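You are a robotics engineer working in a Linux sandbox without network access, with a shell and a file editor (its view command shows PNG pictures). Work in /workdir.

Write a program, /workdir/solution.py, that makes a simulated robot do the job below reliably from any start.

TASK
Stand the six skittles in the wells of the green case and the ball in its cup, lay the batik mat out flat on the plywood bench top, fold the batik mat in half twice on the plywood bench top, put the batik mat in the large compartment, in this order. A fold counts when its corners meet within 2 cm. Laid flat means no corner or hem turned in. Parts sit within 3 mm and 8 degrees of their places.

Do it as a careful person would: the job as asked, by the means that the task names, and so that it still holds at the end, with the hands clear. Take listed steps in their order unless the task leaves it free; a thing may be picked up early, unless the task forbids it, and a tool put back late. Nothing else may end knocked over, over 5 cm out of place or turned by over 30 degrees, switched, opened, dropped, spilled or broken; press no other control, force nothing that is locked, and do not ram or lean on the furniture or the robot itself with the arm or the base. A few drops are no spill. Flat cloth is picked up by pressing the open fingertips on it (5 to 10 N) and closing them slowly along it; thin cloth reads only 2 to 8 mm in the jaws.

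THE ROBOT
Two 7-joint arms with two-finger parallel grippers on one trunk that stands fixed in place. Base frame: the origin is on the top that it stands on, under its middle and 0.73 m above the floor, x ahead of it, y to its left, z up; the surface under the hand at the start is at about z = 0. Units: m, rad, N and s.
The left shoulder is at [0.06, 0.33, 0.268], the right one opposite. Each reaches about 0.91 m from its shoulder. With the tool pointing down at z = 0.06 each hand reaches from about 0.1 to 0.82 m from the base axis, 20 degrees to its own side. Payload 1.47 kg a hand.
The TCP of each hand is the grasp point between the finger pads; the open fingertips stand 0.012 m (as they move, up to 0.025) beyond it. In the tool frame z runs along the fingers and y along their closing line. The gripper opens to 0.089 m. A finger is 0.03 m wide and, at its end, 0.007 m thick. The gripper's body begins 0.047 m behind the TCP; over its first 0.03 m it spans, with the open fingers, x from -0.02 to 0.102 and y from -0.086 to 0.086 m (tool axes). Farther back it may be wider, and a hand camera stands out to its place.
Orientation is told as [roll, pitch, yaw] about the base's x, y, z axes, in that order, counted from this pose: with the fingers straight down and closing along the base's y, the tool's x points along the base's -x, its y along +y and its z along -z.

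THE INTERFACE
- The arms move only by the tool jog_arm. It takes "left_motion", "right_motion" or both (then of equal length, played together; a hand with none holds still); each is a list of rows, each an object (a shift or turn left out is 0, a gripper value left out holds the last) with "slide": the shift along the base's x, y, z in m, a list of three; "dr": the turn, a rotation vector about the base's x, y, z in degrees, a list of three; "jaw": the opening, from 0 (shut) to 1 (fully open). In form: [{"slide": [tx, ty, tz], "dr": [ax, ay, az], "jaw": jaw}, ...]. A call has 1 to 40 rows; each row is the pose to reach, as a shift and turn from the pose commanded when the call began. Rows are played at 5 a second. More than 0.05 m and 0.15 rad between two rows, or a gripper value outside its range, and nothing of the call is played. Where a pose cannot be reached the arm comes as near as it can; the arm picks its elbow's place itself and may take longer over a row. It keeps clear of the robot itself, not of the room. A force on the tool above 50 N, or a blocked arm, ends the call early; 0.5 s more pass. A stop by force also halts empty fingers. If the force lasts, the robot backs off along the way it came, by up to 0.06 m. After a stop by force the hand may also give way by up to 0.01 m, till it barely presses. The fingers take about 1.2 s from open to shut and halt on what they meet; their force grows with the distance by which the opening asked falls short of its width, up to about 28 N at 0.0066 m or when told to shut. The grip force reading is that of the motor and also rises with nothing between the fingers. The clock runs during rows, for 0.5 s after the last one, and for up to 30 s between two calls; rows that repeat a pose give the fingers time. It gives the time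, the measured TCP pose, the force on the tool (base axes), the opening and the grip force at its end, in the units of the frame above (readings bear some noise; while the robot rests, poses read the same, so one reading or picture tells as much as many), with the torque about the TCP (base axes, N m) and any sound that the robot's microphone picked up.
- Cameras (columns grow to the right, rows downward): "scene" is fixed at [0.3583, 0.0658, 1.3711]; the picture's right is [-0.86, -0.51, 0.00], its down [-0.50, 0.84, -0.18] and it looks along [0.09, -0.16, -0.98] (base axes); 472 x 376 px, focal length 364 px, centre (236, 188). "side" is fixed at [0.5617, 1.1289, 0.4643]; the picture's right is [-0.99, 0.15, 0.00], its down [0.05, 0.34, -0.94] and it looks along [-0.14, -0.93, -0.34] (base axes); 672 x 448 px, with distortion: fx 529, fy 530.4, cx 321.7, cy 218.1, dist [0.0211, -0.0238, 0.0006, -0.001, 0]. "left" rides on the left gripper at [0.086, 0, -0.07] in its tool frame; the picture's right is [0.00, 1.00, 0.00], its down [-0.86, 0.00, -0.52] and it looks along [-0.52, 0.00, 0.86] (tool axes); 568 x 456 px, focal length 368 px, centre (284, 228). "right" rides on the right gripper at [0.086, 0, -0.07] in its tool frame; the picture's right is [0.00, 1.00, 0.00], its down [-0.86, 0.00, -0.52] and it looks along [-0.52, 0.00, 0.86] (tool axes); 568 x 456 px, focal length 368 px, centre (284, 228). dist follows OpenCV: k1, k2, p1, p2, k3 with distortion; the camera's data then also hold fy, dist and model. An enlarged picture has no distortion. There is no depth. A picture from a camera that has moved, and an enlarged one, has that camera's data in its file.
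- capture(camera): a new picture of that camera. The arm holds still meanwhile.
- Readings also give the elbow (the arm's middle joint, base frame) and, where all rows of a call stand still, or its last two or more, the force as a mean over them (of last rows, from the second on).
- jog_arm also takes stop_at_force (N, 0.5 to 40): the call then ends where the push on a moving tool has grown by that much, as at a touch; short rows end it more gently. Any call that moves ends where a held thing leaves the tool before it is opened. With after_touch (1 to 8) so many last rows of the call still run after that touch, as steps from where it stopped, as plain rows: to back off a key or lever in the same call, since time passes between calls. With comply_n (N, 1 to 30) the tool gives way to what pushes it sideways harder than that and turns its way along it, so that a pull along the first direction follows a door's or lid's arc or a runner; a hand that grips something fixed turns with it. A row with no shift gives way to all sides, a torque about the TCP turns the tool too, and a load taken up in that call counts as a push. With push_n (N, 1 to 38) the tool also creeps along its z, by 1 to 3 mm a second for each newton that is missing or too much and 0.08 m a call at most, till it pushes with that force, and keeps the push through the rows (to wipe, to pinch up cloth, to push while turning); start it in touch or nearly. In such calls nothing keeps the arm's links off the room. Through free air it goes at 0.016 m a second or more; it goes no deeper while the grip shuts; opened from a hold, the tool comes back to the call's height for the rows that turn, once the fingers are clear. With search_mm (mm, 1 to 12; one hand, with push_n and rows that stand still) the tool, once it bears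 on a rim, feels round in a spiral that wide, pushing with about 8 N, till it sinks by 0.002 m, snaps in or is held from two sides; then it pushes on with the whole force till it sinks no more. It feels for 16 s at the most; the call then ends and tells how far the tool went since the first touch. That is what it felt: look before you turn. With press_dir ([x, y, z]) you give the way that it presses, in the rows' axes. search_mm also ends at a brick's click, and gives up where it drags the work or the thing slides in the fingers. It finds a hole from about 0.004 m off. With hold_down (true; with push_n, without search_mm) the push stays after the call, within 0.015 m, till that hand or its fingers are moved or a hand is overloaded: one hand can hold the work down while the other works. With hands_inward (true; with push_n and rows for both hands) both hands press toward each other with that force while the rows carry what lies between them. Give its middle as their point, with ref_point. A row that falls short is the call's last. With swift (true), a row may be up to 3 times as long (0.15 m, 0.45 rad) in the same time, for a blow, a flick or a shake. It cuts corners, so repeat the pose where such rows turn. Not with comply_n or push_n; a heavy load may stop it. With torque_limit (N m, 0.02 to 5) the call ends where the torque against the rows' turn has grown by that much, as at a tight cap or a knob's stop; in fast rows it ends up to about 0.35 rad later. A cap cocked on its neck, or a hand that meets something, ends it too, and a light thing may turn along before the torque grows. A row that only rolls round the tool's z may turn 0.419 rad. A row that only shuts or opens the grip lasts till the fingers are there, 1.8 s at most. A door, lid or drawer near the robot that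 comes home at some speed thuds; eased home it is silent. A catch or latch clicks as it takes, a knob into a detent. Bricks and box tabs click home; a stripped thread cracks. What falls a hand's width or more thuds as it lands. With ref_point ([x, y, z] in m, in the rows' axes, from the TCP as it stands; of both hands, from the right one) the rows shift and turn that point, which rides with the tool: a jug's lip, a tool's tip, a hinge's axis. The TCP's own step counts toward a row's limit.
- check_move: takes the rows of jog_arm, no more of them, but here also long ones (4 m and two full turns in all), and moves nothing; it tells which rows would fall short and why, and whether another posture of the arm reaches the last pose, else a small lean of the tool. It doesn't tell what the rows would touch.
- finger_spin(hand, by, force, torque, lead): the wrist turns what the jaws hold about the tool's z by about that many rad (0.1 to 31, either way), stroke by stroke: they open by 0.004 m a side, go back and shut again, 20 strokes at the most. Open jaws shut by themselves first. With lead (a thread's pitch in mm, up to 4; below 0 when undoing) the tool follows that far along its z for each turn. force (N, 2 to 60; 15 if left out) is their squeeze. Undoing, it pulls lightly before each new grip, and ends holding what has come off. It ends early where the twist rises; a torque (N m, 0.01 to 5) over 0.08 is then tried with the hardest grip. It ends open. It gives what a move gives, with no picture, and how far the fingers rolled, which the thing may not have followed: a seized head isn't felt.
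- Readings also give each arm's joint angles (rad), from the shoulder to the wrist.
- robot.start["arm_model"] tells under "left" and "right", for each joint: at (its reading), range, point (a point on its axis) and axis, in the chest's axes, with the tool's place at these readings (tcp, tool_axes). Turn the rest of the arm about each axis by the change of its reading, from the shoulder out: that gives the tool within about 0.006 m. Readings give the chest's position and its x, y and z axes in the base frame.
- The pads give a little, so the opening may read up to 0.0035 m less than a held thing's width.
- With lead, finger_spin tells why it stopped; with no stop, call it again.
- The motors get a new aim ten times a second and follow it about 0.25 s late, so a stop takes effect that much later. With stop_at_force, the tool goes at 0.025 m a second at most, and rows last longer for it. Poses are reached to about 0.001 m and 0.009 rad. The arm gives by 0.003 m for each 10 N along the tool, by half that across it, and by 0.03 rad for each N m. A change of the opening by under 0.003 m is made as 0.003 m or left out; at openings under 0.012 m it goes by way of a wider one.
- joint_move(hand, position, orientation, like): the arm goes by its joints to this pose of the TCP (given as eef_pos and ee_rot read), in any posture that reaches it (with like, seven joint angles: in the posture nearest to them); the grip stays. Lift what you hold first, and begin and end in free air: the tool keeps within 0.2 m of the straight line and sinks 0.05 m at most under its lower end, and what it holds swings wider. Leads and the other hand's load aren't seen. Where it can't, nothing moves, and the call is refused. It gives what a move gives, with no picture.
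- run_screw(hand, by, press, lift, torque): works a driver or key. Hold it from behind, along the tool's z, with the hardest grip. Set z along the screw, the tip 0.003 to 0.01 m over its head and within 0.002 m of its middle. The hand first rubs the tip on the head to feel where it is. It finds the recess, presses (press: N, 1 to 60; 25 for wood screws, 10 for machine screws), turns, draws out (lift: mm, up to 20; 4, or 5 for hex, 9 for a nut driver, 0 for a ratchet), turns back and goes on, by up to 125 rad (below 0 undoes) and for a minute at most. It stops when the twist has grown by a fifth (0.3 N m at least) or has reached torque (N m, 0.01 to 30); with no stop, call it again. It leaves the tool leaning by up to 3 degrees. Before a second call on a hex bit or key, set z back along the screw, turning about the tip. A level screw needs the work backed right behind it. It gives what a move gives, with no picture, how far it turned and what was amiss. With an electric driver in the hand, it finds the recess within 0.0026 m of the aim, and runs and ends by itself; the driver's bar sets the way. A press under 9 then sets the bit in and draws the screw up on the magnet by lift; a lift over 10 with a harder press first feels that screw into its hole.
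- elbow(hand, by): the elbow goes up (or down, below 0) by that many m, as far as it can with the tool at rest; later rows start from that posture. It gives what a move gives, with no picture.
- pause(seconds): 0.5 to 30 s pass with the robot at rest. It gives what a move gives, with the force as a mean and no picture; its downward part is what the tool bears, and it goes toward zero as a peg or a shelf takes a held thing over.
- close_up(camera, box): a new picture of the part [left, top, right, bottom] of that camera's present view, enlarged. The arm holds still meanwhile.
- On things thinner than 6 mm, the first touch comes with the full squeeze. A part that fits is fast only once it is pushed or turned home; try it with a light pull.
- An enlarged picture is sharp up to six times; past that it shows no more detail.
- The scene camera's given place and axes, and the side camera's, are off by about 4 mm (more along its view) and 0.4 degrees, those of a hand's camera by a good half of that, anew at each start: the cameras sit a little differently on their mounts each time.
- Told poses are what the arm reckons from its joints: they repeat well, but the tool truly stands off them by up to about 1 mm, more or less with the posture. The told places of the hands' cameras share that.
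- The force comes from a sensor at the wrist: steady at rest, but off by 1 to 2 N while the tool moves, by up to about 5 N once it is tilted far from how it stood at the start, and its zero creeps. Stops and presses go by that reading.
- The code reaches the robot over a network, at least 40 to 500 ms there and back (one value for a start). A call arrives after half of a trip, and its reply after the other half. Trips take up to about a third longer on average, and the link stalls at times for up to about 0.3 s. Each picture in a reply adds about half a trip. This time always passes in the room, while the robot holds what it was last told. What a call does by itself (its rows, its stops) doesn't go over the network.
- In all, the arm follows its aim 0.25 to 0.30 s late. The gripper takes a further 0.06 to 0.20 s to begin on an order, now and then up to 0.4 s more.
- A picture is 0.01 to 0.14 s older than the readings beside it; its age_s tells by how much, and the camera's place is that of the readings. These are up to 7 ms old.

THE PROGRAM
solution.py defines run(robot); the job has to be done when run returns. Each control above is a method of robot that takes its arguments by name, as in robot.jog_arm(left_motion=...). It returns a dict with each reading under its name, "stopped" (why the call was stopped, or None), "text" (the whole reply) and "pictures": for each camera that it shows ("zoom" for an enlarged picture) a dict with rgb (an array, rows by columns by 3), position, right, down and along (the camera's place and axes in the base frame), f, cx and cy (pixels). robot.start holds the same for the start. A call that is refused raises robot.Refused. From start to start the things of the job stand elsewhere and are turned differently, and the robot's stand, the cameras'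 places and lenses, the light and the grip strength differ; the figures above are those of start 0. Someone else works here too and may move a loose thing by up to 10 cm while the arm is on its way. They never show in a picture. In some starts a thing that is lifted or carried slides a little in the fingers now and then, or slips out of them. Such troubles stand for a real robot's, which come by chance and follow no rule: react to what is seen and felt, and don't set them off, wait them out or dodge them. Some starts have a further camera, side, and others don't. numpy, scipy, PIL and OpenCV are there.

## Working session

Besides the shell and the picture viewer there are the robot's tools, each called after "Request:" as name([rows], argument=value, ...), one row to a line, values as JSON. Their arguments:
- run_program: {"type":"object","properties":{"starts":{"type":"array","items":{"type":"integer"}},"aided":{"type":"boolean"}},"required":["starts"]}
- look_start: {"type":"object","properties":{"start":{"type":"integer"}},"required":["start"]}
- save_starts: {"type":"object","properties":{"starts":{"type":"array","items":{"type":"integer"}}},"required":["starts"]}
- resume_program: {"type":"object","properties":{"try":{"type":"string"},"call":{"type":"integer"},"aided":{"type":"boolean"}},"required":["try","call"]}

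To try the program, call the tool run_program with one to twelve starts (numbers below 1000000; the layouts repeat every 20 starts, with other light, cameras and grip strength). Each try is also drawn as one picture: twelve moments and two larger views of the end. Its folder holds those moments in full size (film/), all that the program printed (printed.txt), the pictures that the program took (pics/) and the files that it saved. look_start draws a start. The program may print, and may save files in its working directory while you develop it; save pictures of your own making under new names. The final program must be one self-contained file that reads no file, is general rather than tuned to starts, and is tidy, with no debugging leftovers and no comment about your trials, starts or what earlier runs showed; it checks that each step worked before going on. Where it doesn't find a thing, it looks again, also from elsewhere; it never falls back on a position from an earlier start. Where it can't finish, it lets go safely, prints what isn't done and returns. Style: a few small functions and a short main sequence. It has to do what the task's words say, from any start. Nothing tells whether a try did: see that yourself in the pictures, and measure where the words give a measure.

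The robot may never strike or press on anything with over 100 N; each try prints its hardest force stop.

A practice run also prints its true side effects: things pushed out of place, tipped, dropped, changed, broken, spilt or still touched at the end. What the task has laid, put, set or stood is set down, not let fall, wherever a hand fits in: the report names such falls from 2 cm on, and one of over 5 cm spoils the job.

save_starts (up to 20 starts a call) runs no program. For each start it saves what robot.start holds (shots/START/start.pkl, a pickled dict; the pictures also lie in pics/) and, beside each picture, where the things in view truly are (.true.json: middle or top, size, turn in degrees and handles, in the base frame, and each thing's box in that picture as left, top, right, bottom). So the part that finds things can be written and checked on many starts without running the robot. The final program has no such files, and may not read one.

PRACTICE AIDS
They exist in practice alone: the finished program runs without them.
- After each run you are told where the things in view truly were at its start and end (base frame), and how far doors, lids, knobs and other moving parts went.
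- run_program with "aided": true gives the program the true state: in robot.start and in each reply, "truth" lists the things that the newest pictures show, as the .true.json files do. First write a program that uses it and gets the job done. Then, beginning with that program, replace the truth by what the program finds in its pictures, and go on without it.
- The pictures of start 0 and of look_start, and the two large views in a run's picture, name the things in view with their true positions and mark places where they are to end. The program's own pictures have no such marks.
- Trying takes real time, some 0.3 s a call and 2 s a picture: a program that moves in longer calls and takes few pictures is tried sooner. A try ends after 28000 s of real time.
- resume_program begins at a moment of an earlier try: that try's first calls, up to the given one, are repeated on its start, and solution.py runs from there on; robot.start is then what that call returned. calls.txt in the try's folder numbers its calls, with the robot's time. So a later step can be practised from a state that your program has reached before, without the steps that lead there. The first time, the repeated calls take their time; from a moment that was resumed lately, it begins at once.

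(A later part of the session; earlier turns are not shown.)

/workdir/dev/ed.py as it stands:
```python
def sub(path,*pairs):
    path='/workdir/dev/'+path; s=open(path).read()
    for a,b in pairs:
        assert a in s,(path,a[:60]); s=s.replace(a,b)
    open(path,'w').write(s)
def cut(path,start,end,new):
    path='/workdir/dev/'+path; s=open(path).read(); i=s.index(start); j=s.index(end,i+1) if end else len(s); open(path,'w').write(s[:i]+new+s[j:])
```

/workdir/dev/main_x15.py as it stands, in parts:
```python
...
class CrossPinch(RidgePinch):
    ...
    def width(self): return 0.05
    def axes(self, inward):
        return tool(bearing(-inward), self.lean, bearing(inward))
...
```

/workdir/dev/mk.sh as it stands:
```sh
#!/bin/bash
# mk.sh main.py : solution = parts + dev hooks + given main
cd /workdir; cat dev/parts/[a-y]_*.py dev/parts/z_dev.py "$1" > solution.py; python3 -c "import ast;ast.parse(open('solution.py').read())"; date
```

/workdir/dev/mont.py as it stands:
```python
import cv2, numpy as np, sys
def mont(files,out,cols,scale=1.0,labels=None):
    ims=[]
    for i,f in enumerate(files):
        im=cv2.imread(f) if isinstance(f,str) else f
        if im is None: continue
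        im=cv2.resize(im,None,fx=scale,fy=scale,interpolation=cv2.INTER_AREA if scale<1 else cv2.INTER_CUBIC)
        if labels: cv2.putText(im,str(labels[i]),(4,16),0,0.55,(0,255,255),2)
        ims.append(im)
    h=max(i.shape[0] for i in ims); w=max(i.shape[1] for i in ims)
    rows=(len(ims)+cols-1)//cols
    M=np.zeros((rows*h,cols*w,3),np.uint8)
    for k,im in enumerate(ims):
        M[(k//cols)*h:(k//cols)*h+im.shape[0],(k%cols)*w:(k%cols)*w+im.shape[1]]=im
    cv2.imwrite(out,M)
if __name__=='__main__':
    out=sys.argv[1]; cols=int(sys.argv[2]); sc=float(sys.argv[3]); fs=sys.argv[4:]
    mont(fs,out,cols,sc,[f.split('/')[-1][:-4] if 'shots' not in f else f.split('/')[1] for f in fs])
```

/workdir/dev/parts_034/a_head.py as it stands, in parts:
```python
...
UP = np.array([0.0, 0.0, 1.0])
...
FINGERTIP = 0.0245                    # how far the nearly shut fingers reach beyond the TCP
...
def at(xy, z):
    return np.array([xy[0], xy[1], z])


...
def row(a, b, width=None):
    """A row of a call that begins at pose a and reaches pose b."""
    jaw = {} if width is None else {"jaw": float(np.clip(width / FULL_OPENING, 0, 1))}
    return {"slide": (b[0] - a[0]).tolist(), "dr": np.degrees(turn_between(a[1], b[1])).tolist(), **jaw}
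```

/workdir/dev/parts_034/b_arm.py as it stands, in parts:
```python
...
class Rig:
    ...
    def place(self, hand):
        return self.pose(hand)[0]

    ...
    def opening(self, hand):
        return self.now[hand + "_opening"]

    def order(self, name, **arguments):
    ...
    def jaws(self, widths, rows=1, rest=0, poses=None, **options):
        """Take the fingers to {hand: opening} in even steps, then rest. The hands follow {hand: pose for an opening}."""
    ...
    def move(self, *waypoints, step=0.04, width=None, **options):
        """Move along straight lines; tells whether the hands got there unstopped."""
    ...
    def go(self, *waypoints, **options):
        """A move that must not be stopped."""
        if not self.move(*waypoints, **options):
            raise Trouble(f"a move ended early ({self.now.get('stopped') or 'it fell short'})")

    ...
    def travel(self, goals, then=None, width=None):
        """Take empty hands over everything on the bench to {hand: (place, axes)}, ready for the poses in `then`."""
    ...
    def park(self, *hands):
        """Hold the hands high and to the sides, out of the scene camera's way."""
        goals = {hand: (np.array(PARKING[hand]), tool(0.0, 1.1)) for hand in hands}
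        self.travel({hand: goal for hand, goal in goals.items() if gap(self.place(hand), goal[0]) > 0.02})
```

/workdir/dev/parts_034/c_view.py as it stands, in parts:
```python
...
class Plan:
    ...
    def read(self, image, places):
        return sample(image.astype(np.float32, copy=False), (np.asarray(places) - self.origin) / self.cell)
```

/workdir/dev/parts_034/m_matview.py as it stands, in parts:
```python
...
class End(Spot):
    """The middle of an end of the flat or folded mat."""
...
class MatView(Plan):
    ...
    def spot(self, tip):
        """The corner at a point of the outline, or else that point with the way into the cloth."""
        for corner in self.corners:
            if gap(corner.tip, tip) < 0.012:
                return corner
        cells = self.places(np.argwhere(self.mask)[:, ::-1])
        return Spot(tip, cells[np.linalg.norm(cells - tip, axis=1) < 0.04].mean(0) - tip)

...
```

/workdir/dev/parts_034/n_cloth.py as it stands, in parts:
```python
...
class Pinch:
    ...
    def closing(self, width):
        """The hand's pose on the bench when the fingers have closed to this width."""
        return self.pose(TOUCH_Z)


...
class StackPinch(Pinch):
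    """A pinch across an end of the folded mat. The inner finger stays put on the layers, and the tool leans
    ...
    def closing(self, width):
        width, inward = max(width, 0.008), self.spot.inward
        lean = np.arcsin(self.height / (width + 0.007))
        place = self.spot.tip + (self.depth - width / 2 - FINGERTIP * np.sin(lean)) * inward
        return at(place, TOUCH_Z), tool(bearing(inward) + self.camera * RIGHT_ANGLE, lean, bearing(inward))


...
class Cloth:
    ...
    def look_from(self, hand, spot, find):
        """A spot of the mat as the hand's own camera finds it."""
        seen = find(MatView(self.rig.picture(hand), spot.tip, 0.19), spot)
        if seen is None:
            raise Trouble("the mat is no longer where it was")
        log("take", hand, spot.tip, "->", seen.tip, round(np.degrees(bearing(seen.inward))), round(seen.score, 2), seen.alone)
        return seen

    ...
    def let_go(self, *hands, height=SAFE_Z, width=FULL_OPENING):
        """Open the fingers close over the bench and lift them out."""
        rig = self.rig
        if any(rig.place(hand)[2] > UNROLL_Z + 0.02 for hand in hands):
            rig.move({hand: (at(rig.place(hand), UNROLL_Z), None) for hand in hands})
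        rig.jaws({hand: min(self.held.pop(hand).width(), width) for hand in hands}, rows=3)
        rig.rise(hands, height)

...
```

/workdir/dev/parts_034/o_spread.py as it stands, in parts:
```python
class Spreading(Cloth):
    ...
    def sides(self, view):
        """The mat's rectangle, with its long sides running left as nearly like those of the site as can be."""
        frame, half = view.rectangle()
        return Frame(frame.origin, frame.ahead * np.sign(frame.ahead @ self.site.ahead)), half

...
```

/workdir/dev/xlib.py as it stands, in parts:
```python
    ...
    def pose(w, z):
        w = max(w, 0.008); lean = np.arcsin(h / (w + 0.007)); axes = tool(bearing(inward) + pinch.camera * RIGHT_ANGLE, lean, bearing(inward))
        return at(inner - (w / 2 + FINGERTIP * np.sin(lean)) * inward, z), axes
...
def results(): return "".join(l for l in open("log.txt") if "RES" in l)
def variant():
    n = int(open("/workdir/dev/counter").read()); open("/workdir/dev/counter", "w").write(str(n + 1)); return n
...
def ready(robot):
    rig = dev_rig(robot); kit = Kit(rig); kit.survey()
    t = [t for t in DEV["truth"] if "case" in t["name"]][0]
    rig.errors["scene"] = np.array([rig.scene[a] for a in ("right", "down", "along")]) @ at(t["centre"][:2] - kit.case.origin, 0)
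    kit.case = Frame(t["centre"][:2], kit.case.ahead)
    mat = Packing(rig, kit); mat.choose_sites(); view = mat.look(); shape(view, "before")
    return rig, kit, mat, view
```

View /workdir/dev/m1.png

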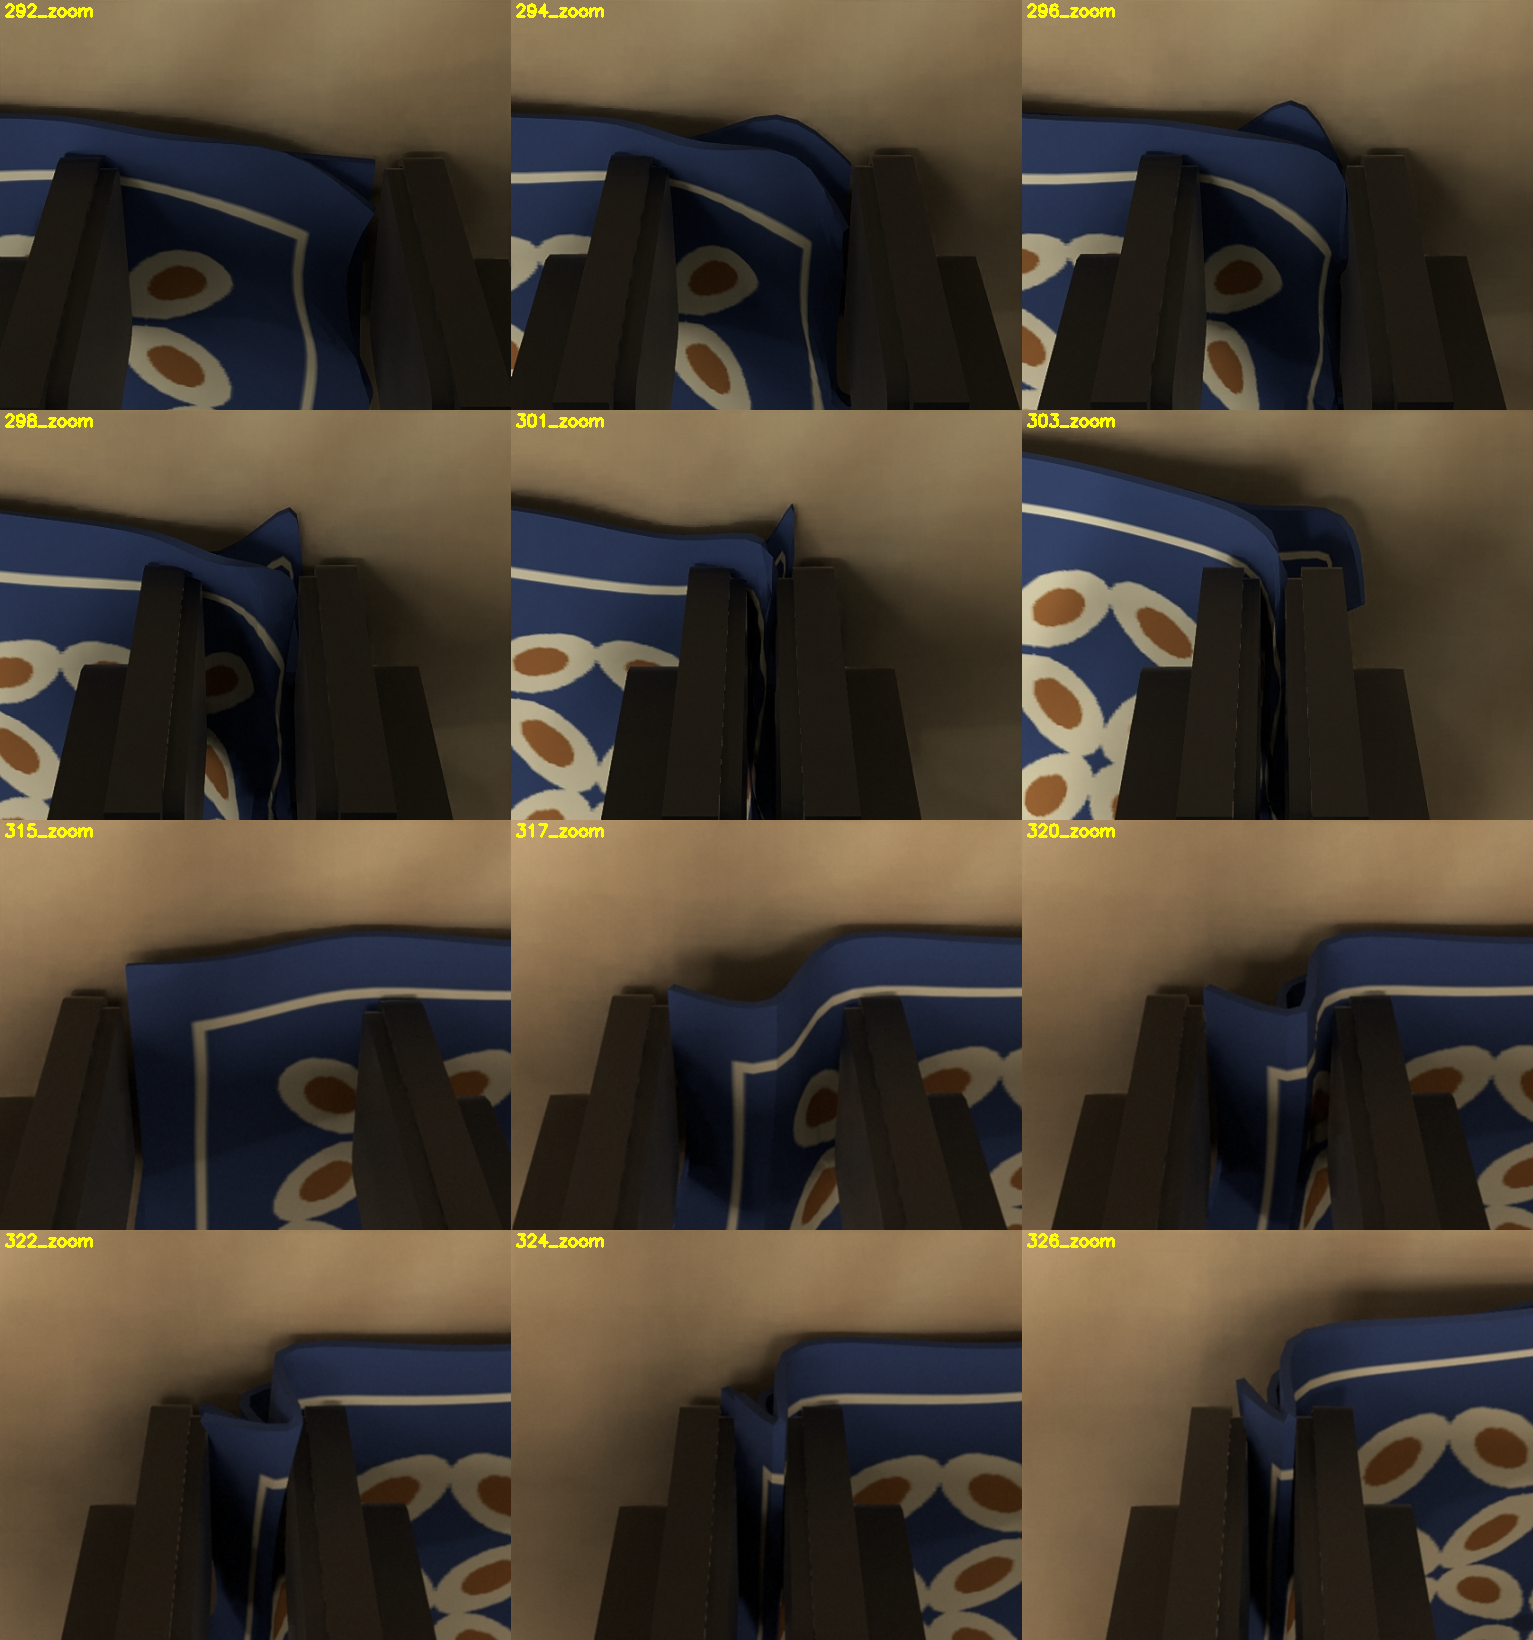

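```bash
cd /workdir/dev; cat > main_x21.py <<'EOF'
exec(open("/workdir/dev/xlib.py").read())
def load(rig, hand):
    r = rig.now; axes = rig.pose(hand)[1]
    return np.r_[np.array(r[hand + "_ft_force"]) @ axes, np.array(r[hand + "_moment"]) @ axes]
def servo(mat, hand, pinch, aim=0.0, pics=True, force=7):
    rig = mat.rig; w = pinch.width()
    rig.go({hand: pinch.pose(0.05)}, width=w)
    p, ax = pinch.closing(w)
    rig.move({hand: (p + 0.007 * UP, ax)}, stop_at_force=10); idle = load(rig, hand)
    rig.jaws({hand: w}, rest=5, push_n=force, hold_down=True)
    def share():
        l = load(rig, hand) - idle; ax = rig.pose(hand)[1]
        y = (l[3] + FINGERTIP * l[1]) / min(l[2], -3)
        s = y * np.sign(ax[:2, 1] @ pinch.spot.inward) / (rig.opening(hand) / 2 + 0.0035)
        print("RES", np.round(l[:4], 2), "share %.2f" % s, "h %.1f" % (1000 * pinch.height), "real %.1f" % (1000 * (ax[:2, 2] @ pinch.spot.inward) * (rig.opening(hand) + 0.007)), "z %.1f" % (rig.place(hand)[2] * 1000), "o %.1f" % (1000 * rig.opening(hand)))
        return np.clip(s - aim, -1, 1)
    for k, goal in enumerate([w, w, w, *np.arange(w - 0.007, 0.01, -0.007), 0.0]):
        s = share(); now = rig.opening(hand); before = pinch.closing(now)
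        if goal == w and abs(s) < 0.4: continue
        pinch.height += 0.0006 * s
        ws = [now, (now + goal) / 2, goal, goal, goal] if goal < w else [w] * 4
        rig.order("jog_arm", **{hand + "_motion": [row(before, pinch.closing(x), x) for x in ws]}, push_n=force, hold_down=True)
        if pics and goal < w: rig.order("close_up", camera=hand, box=[184, 200, 384, 360])
    share()
    rig.move({hand: (at(rig.place(hand), 0.047), pinch.axes(pinch.spot.inward))}); print("RES up", rig.opening(hand))
    if pics: rig.order("close_up", camera=hand, box=[184, 200, 384, 360])
    mat.held[hand] = pinch
def work(robot):
    rig, kit, mat, view = ready(robot)
    frame, (short, long) = mat.sides(view)
    for hand, s in (("right", -1), ("left", 1)):
        pinch = StackPinch(End(frame(0, s * long), -s * frame.left, short), s, 0.032, 2)
        rig.travel({hand: pinch.pose(0.17)}, {hand: [pinch.pose(z) for z in (0.1, 0.02, 0.1, 0.17)]}, 0.04)
        pinch.spot = mat.look_from(hand, pinch.spot, pinch.find); pinch.spot.tip = pinch.spot.tip + (short - 0.017) * frame.ahead
        servo(mat, hand, pinch)
        mat.let_go(hand); rig.park(hand)
    return results()
EOF
./mk.sh dev/main_x21.py
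```

```text
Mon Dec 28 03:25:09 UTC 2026
```

Request:
resume_program(try="027_start30", call=235, aided=true)

```text
start 30: the program ran to its end; ended at 490 s after 52 calls; force stops 0; side effects: none; picture: runs/051_start30/film.png
truly, at the start (base frame, m): green game case middle [0.667, 0.127, 0.012], turned 172.0 degrees; red ball middle [0.556, 0.092, 0.02], turned 172.0 degrees; wooden skittle middle [0.755, 0.11, 0.041], turned 172.0 degrees; wooden skittle middle [0.687, 0.114, 0.041], turned 172.0 degrees; wooden skittle middle [0.621, 0.128, 0.041], turned 172.0 degrees; wooden skittle middle [0.738, 0.021, 0.041], turned 172.0 degrees; wooden skittle middle [0.672, 0.036, 0.041], turned 172.0 degrees; wooden skittle middle [0.604, 0.04, 0.041], turned 172.0 degrees; batik mat middle [0.438, 0.165, 0.021], its own corners [[0.494, 0.091, 0.001], [0.332, 0.145, 0.001], [0.384, 0.111, 0.019], [0.538, 0.197, 0.001]], 22% lying open; plywood bench top top [0.546, -0.058, 0.0], turned -180.0 degrees; large compartment top [0.66, 0.079, 0.004], turned 172.0 degrees
truly, at the end (base frame, m): green game case middle [0.667, 0.127, 0.012], turned 172.0 degrees; red ball middle [0.577, 0.258, 0.024], turned -177.0 degrees; wooden skittle middle [0.787, 0.234, 0.041], turned 172.0 degrees; wooden skittle middle [0.748, 0.197, 0.041], turned 172.0 degrees; wooden skittle middle [0.678, 0.206, 0.041], turned 172.0 degrees; wooden skittle middle [0.609, 0.216, 0.041], turned 172.0 degrees; wooden skittle middle [0.649, 0.253, 0.041], turned 172.0 degrees; wooden skittle middle [0.718, 0.243, 0.041], turned 172.0 degrees; batik mat middle [0.413, -0.088, 0.002], its own corners [[0.557, -0.243, 0.001], [0.386, 0.123, 0.001], [0.389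, 0.126, 0.01], [0.551, -0.247, 0.01]], 51% lying open; plywood bench top top [0.546, -0.058, 0.0], turned -180.0 degrees; large compartment top [0.66, 0.079, 0.004], turned 172.0 degrees
RES [-1.41 -0.77 -7.18  0.16] share 0.85 h 2.0 real 2.1 z 25.2 o 40.9
RES [-1.43 -0.81 -7.06 -0.01] share -0.15 h 2.5 real 2.4 z 25.3 o 40.9
RES [-1.43 -0.81 -7.06 -0.01] share -0.15 h 2.5 real 2.4 z 25.3 o 40.9
RES [-1.43 -0.81 -7.06 -0.01] share -0.15 h 2.5 real 2.4 z 25.3 o 40.9
RES [-0.53  1.75 -7.8  -0.  ] share 0.26 h 2.4 real 2.2 z 25.8 o 34.4
RES [-0.27  1.41 -6.2   0.08] share 1.10 h 2.6 real 2.3 z 26.5 o 25.6
RES [-1.96  1.56 -8.08 -0.13] share -0.82 h 3.2 real 2.8 z 26.7 o 20.0
RES [-1.1   1.46 -8.1   0.05] share 1.09 h 2.7 real 2.4 z 26.4 o 12.8
RES [-1.28 -0.15 -6.22  0.05] share 1.26 h 3.3 real 2.4 z 26.0 o 4.3
RES up 0.0023
RES [-1.05 -0.9  -7.95  0.1 ] share -0.40 h 2.0 real 2.2 z 24.9 o 40.3
RES [-0.84  0.09 -8.71  0.05] share -0.27 h 1.8 real 2.1 z 24.9 o 40.3
RES [-0.84  0.09 -8.71  0.05] share -0.27 h 1.8 real 2.1 z 24.9 o 40.3
RES [-0.84  0.09 -8.71  0.05] share -0.27 h 1.8 real 2.1 z 24.9 o 40.3
RES [-0.73  0.04 -8.51 -0.1 ] share 0.55 h 1.6 real 1.8 z 25.4 o 34.7
RES [-0.03 -0.61 -7.96 -0.07] share 0.66 h 1.9 real 2.2 z 25.9 o 25.6
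RES [ 0.53 -1.21 -9.25  0.12] share -0.77 h 2.3 real 2.3 z 26.1 o 19.6
RES [-0.61  0.87 -7.76 -0.01] share -0.11 h 1.9 real 1.8 z 25.9 o 12.1
RES [-0.47  0.81 -8.07 -0.05] share 0.64 h 1.8 real 1.6 z 26.0 o 5.9
RES up 0.0052
```

```bash
cd /workdir; R=$(ls -d runs/* | tail -1); python3 dev/mont.py dev/m1.png 4 0.65 $(ls $R/pics/*zoom*.png | tail -12)
```

```text
(no output)
```

View /workdir/dev/m1.png

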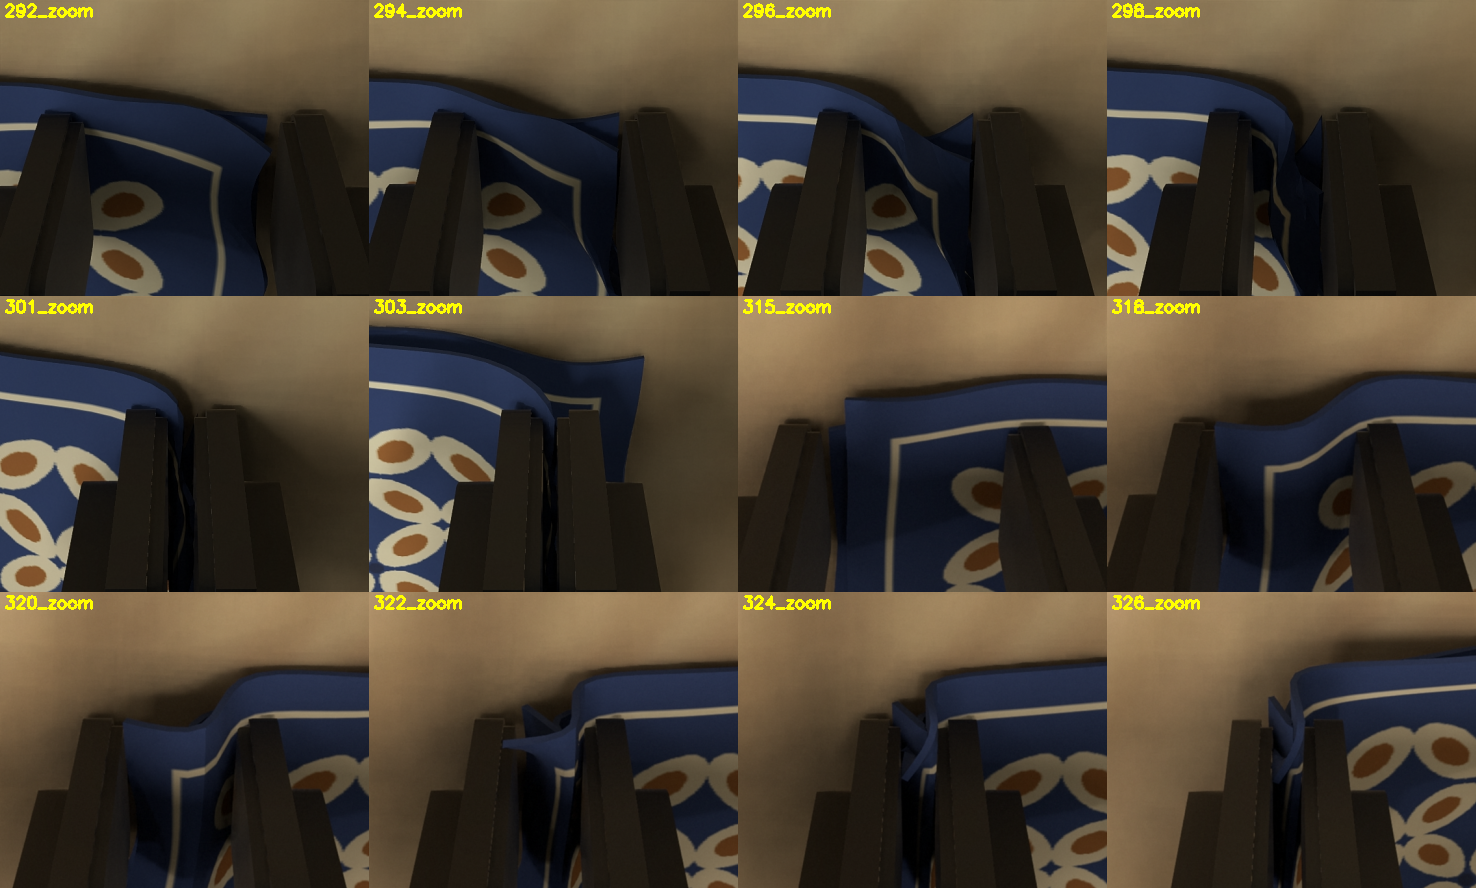

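```bash
cd /workdir/dev; python3 - <<'EOF'
from ed import *
cut('main_x21.py','def work(robot):',None,'''def work(robot):
    depth, aim = [(0.045, 0.0), (0.039, 0.3)][variant()]
    rig, kit, mat, view = ready(robot)
    frame, (short, long) = mat.sides(view)
    for hand, s in (("right", -1), ("left", 1)):
        pinch = StackPinch(End(frame(0, s * long), -s * frame.left, short), s, depth, 2)
        rig.travel({hand: pinch.pose(0.17)}, {hand: [pinch.pose(z) for z in (0.1, 0.02, 0.1, 0.17)]}, 0.04)
        pinch.spot = mat.look_from(hand, pinch.spot, pinch.find); pinch.spot.tip = pinch.spot.tip + (short - 0.017) * frame.ahead
        servo(mat, hand, pinch, aim)
        mat.let_go(hand); rig.park(hand)
    return results()
''')
sub('main_x21.py',('if pics and goal < w:','if pics and goal < 0.03:'))
EOF
echo 0 > counter; ./mk.sh dev/main_x21.py
```

```text
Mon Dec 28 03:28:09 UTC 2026
```

Request:
resume_program(try="027_start30", call=235, aided=true)

```text
start 30: the program ran to its end; ended at 486 s after 53 calls; force stops 0; side effects: none; picture: runs/052_start30/film.png
truly, at the start (base frame, m): green game case middle [0.667, 0.127, 0.012], turned 172.0 degrees; red ball middle [0.556, 0.092, 0.02], turned 172.0 degrees; wooden skittle middle [0.755, 0.11, 0.041], turned 172.0 degrees; wooden skittle middle [0.687, 0.114, 0.041], turned 172.0 degrees; wooden skittle middle [0.621, 0.128, 0.041], turned 172.0 degrees; wooden skittle middle [0.738, 0.021, 0.041], turned 172.0 degrees; wooden skittle middle [0.672, 0.036, 0.041], turned 172.0 degrees; wooden skittle middle [0.604, 0.04, 0.041], turned 172.0 degrees; batik mat middle [0.438, 0.165, 0.021], its own corners [[0.494, 0.091, 0.001], [0.332, 0.145, 0.001], [0.384, 0.111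, 0.019], [0.538, 0.197, 0.001]], 22% lying open; plywood bench top top [0.546, -0.058, 0.0], turned -180.0 degrees; large compartment top [0.66, 0.079, 0.004], turned 172.0 degrees
truly, at the end (base frame, m): green game case middle [0.667, 0.127, 0.012], turned 172.0 degrees; red ball middle [0.577, 0.258, 0.024], turned -177.0 degrees; wooden skittle middle [0.787, 0.234, 0.041], turned 172.0 degrees; wooden skittle middle [0.748, 0.197, 0.041], turned 172.0 degrees; wooden skittle middle [0.678, 0.206, 0.041], turned 172.0 degrees; wooden skittle middle [0.609, 0.216, 0.041], turned 172.0 degrees; wooden skittle middle [0.649, 0.253, 0.041], turned 172.0 degrees; wooden skittle middle [0.718, 0.243, 0.041], turned 172.0 degrees; batik mat middle [0.415, -0.089, 0.003], its own corners [[0.559, -0.239, 0.001], [0.395, 0.111, 0.002], [0.399, 0.113, 0.005], [0.553, -0.244, 0.001]], 50% lying open; plywood bench top top [0.546, -0.058, 0.0], turned -180.0 degrees; large compartment top [0.66, 0.079, 0.004], turned 172.0 degrees
RES [-1.01 -0.29 -7.5   0.17] share 0.71 h 2.0 real 1.9 z 23.1 o 55.3
RES [-2.18 -0.72 -6.78  0.03] share 0.04 h 2.4 real 2.3 z 23.3 o 54.7
RES [-2.18 -0.72 -6.78  0.03] share 0.04 h 2.4 real 2.3 z 23.3 o 54.7
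RES [-2.18 -0.72 -6.78  0.03] share 0.04 h 2.4 real 2.3 z 23.3 o 54.7
RES [-0.24  2.21 -7.49  0.  ] share 0.28 h 2.5 real 2.2 z 24.4 o 48.1
RES [ 0.28  2.56 -6.61 -0.08] share -0.14 h 2.6 real 2.1 z 25.4 o 40.3
RES [ 0.16  1.23 -7.68 -0.03] share 0.02 h 2.5 real 2.3 z 26.2 o 30.8
RES [ 0.56  1.07 -5.67  0.07] share 1.08 h 2.5 real 2.2 z 26.3 o 25.2
RES [ 0.92 -0.82 -4.9  -0.01] share -0.47 h 3.1 real 2.9 z 26.4 o 18.7
RES [-0.49  2.56 -7.69 -0.11] share -0.60 h 2.9 real 2.7 z 26.6 o 13.1
RES [-1.77 -0.52 -7.89  0.05] share 0.85 h 2.5 real 2.1 z 25.9 o 5.6
RES up 0.0049
RES [-1.24 -1.08 -7.75  0.08] share -0.24 h 2.0 real 2.1 z 22.7 o 54.4
RES [-1.24 -1.08 -7.75  0.08] share -0.24 h 2.0 real 2.1 z 22.7 o 54.4
RES [-1.24 -1.08 -7.75  0.08] share -0.24 h 2.0 real 2.1 z 22.7 o 54.4
RES [-1.24 -1.08 -7.75  0.08] share -0.24 h 2.0 real 2.1 z 22.7 o 54.4
RES [-0.01 -1.82 -7.57 -0.01] share 0.25 h 1.9 real 2.1 z 24.0 o 47.2
RES [-0.61 -1.83 -7.99 -0.02] share 0.34 h 2.0 real 2.1 z 24.9 o 40.0
RES [ 0.19 -2.49 -7.75  0.05] share 0.04 h 2.2 real 2.2 z 25.6 o 32.4
RES [ 0.69 -1.42 -6.91  0.01] share 0.25 h 2.2 real 2.3 z 26.1 o 25.6
RES [ 0.27 -2.01 -7.11  0.12] share -0.84 h 2.4 real 2.3 z 26.0 o 18.0
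RES [ 0.72 -0.86 -5.91 -0.  ] share 0.38 h 1.9 real 2.1 z 26.2 o 13.1
RES [-0.85 -1.18 -8.36 -0.06] share 1.36 h 2.1 real 2.5 z 27.8 o 9.2
RES up 0.004
```

Request:
resume_program(try="027_start30", call=235, aided=true)

```text
start 30: the program ran to its end; ended at 483 s after 52 calls; force stops 0; side effects: none; picture: runs/053_start30/film.png
truly, at the start (base frame, m): green game case middle [0.667, 0.127, 0.012], turned 172.0 degrees; red ball middle [0.556, 0.092, 0.02], turned 172.0 degrees; wooden skittle middle [0.755, 0.11, 0.041], turned 172.0 degrees; wooden skittle middle [0.687, 0.114, 0.041], turned 172.0 degrees; wooden skittle middle [0.621, 0.128, 0.041], turned 172.0 degrees; wooden skittle middle [0.738, 0.021, 0.041], turned 172.0 degrees; wooden skittle middle [0.672, 0.036, 0.041], turned 172.0 degrees; wooden skittle middle [0.604, 0.04, 0.041], turned 172.0 degrees; batik mat middle [0.438, 0.165, 0.021], its own corners [[0.494, 0.091, 0.001], [0.332, 0.145, 0.001], [0.384, 0.111, 0.019], [0.538, 0.197, 0.001]], 22% lying open; plywood bench top top [0.546, -0.058, 0.0], turned -180.0 degrees; large compartment top [0.66, 0.079, 0.004], turned 172.0 degrees
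truly, at the end (base frame, m): green game case middle [0.667, 0.127, 0.012], turned 172.0 degrees; red ball middle [0.577, 0.258, 0.024], turned -177.0 degrees; wooden skittle middle [0.787, 0.234, 0.041], turned 172.0 degrees; wooden skittle middle [0.748, 0.197, 0.041], turned 172.0 degrees; wooden skittle middle [0.678, 0.206, 0.041], turned 172.0 degrees; wooden skittle middle [0.609, 0.216, 0.041], turned 172.0 degrees; wooden skittle middle [0.649, 0.253, 0.041], turned 172.0 degrees; wooden skittle middle [0.718, 0.243, 0.041], turned 172.0 degrees; batik mat middle [0.418, -0.096, 0.002], its own corners [[0.559, -0.246, 0.001], [0.394, 0.112, 0.002], [0.4, 0.112, 0.012], [0.559, -0.251, 0.001]], 50% lying open; plywood bench top top [0.546, -0.058, 0.0], turned -180.0 degrees; large compartment top [0.66, 0.079, 0.004], turned 172.0 degrees
RES [-1.77 -0.02 -7.51  0.17] share 0.82 h 2.0 real 2.1 z 24.2 o 49.1
RES [-1.87 -0.11 -7.5  -0.01] share -0.06 h 2.3 real 2.5 z 24.3 o 48.8
RES [-1.87 -0.11 -7.5  -0.01] share -0.06 h 2.3 real 2.5 z 24.3 o 48.8
RES [-1.87 -0.11 -7.5  -0.01] share -0.06 h 2.3 real 2.5 z 24.3 o 48.8
RES [-0.26  1.05 -6.15  0.04] share 0.44 h 2.1 real 2.0 z 25.1 o 41.2
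RES [-0.03  0.96 -6.25  0.02] share 0.35 h 2.2 real 2.2 z 26.0 o 33.7
RES [ 0.22  2.02 -6.03 -0.01] share 0.39 h 2.2 real 2.2 z 26.3 o 26.8
RES [ 1.09  0.77 -6.16  0.09] share 1.35 h 2.3 real 2.1 z 26.2 o 18.7
RES [ 0.85  2.75 -7.18 -0.11] share -0.65 h 2.9 real 2.7 z 26.3 o 13.1
RES [-0.77  0.6  -7.43  0.06] share 1.35 h 2.3 real 2.2 z 27.2 o 7.2
RES up 0.0043
RES [-1.6  -1.41 -8.76  0.1 ] share -0.26 h 2.0 real 2.1 z 23.8 o 48.8
RES [-1.06 -1.24 -6.75  0.04] share -0.03 h 1.7 real 2.1 z 23.9 o 48.4
RES [-1.06 -1.24 -6.75  0.04] share -0.03 h 1.7 real 2.1 z 23.9 o 48.4
RES [-1.06 -1.24 -6.75  0.04] share -0.03 h 1.7 real 2.1 z 23.9 o 48.4
RES [-0.91 -0.63 -6.33 -0.09] share 0.69 h 1.5 real 1.8 z 24.8 o 41.2
RES [-0.5  -1.32 -8.07 -0.05] share 0.50 h 1.7 real 1.8 z 25.4 o 33.7
RES [ 0.58 -0.6  -5.84 -0.07] share 0.89 h 1.8 real 2.0 z 25.8 o 25.9
RES [-0.51 -1.44 -6.74 -0.04] share 0.80 h 2.2 real 2.2 z 26.0 o 19.6
RES [ 0.91 -0.9  -6.44  0.05] share -0.51 h 2.5 real 2.4 z 26.2 o 12.4
RES [-0.82 -0.9  -7.98 -0.09] share 1.91 h 2.0 real 2.0 z 25.8 o 7.6
RES up 0.0068
```

```bash
cd /workdir; python3 dev/mont.py dev/m1.png 5 0.65 $(ls runs/052*/pics/*zoom*.png | tail -10) $(ls runs/053*/pics/*zoom*.png | tail -10)
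```

```text
(no output)
```

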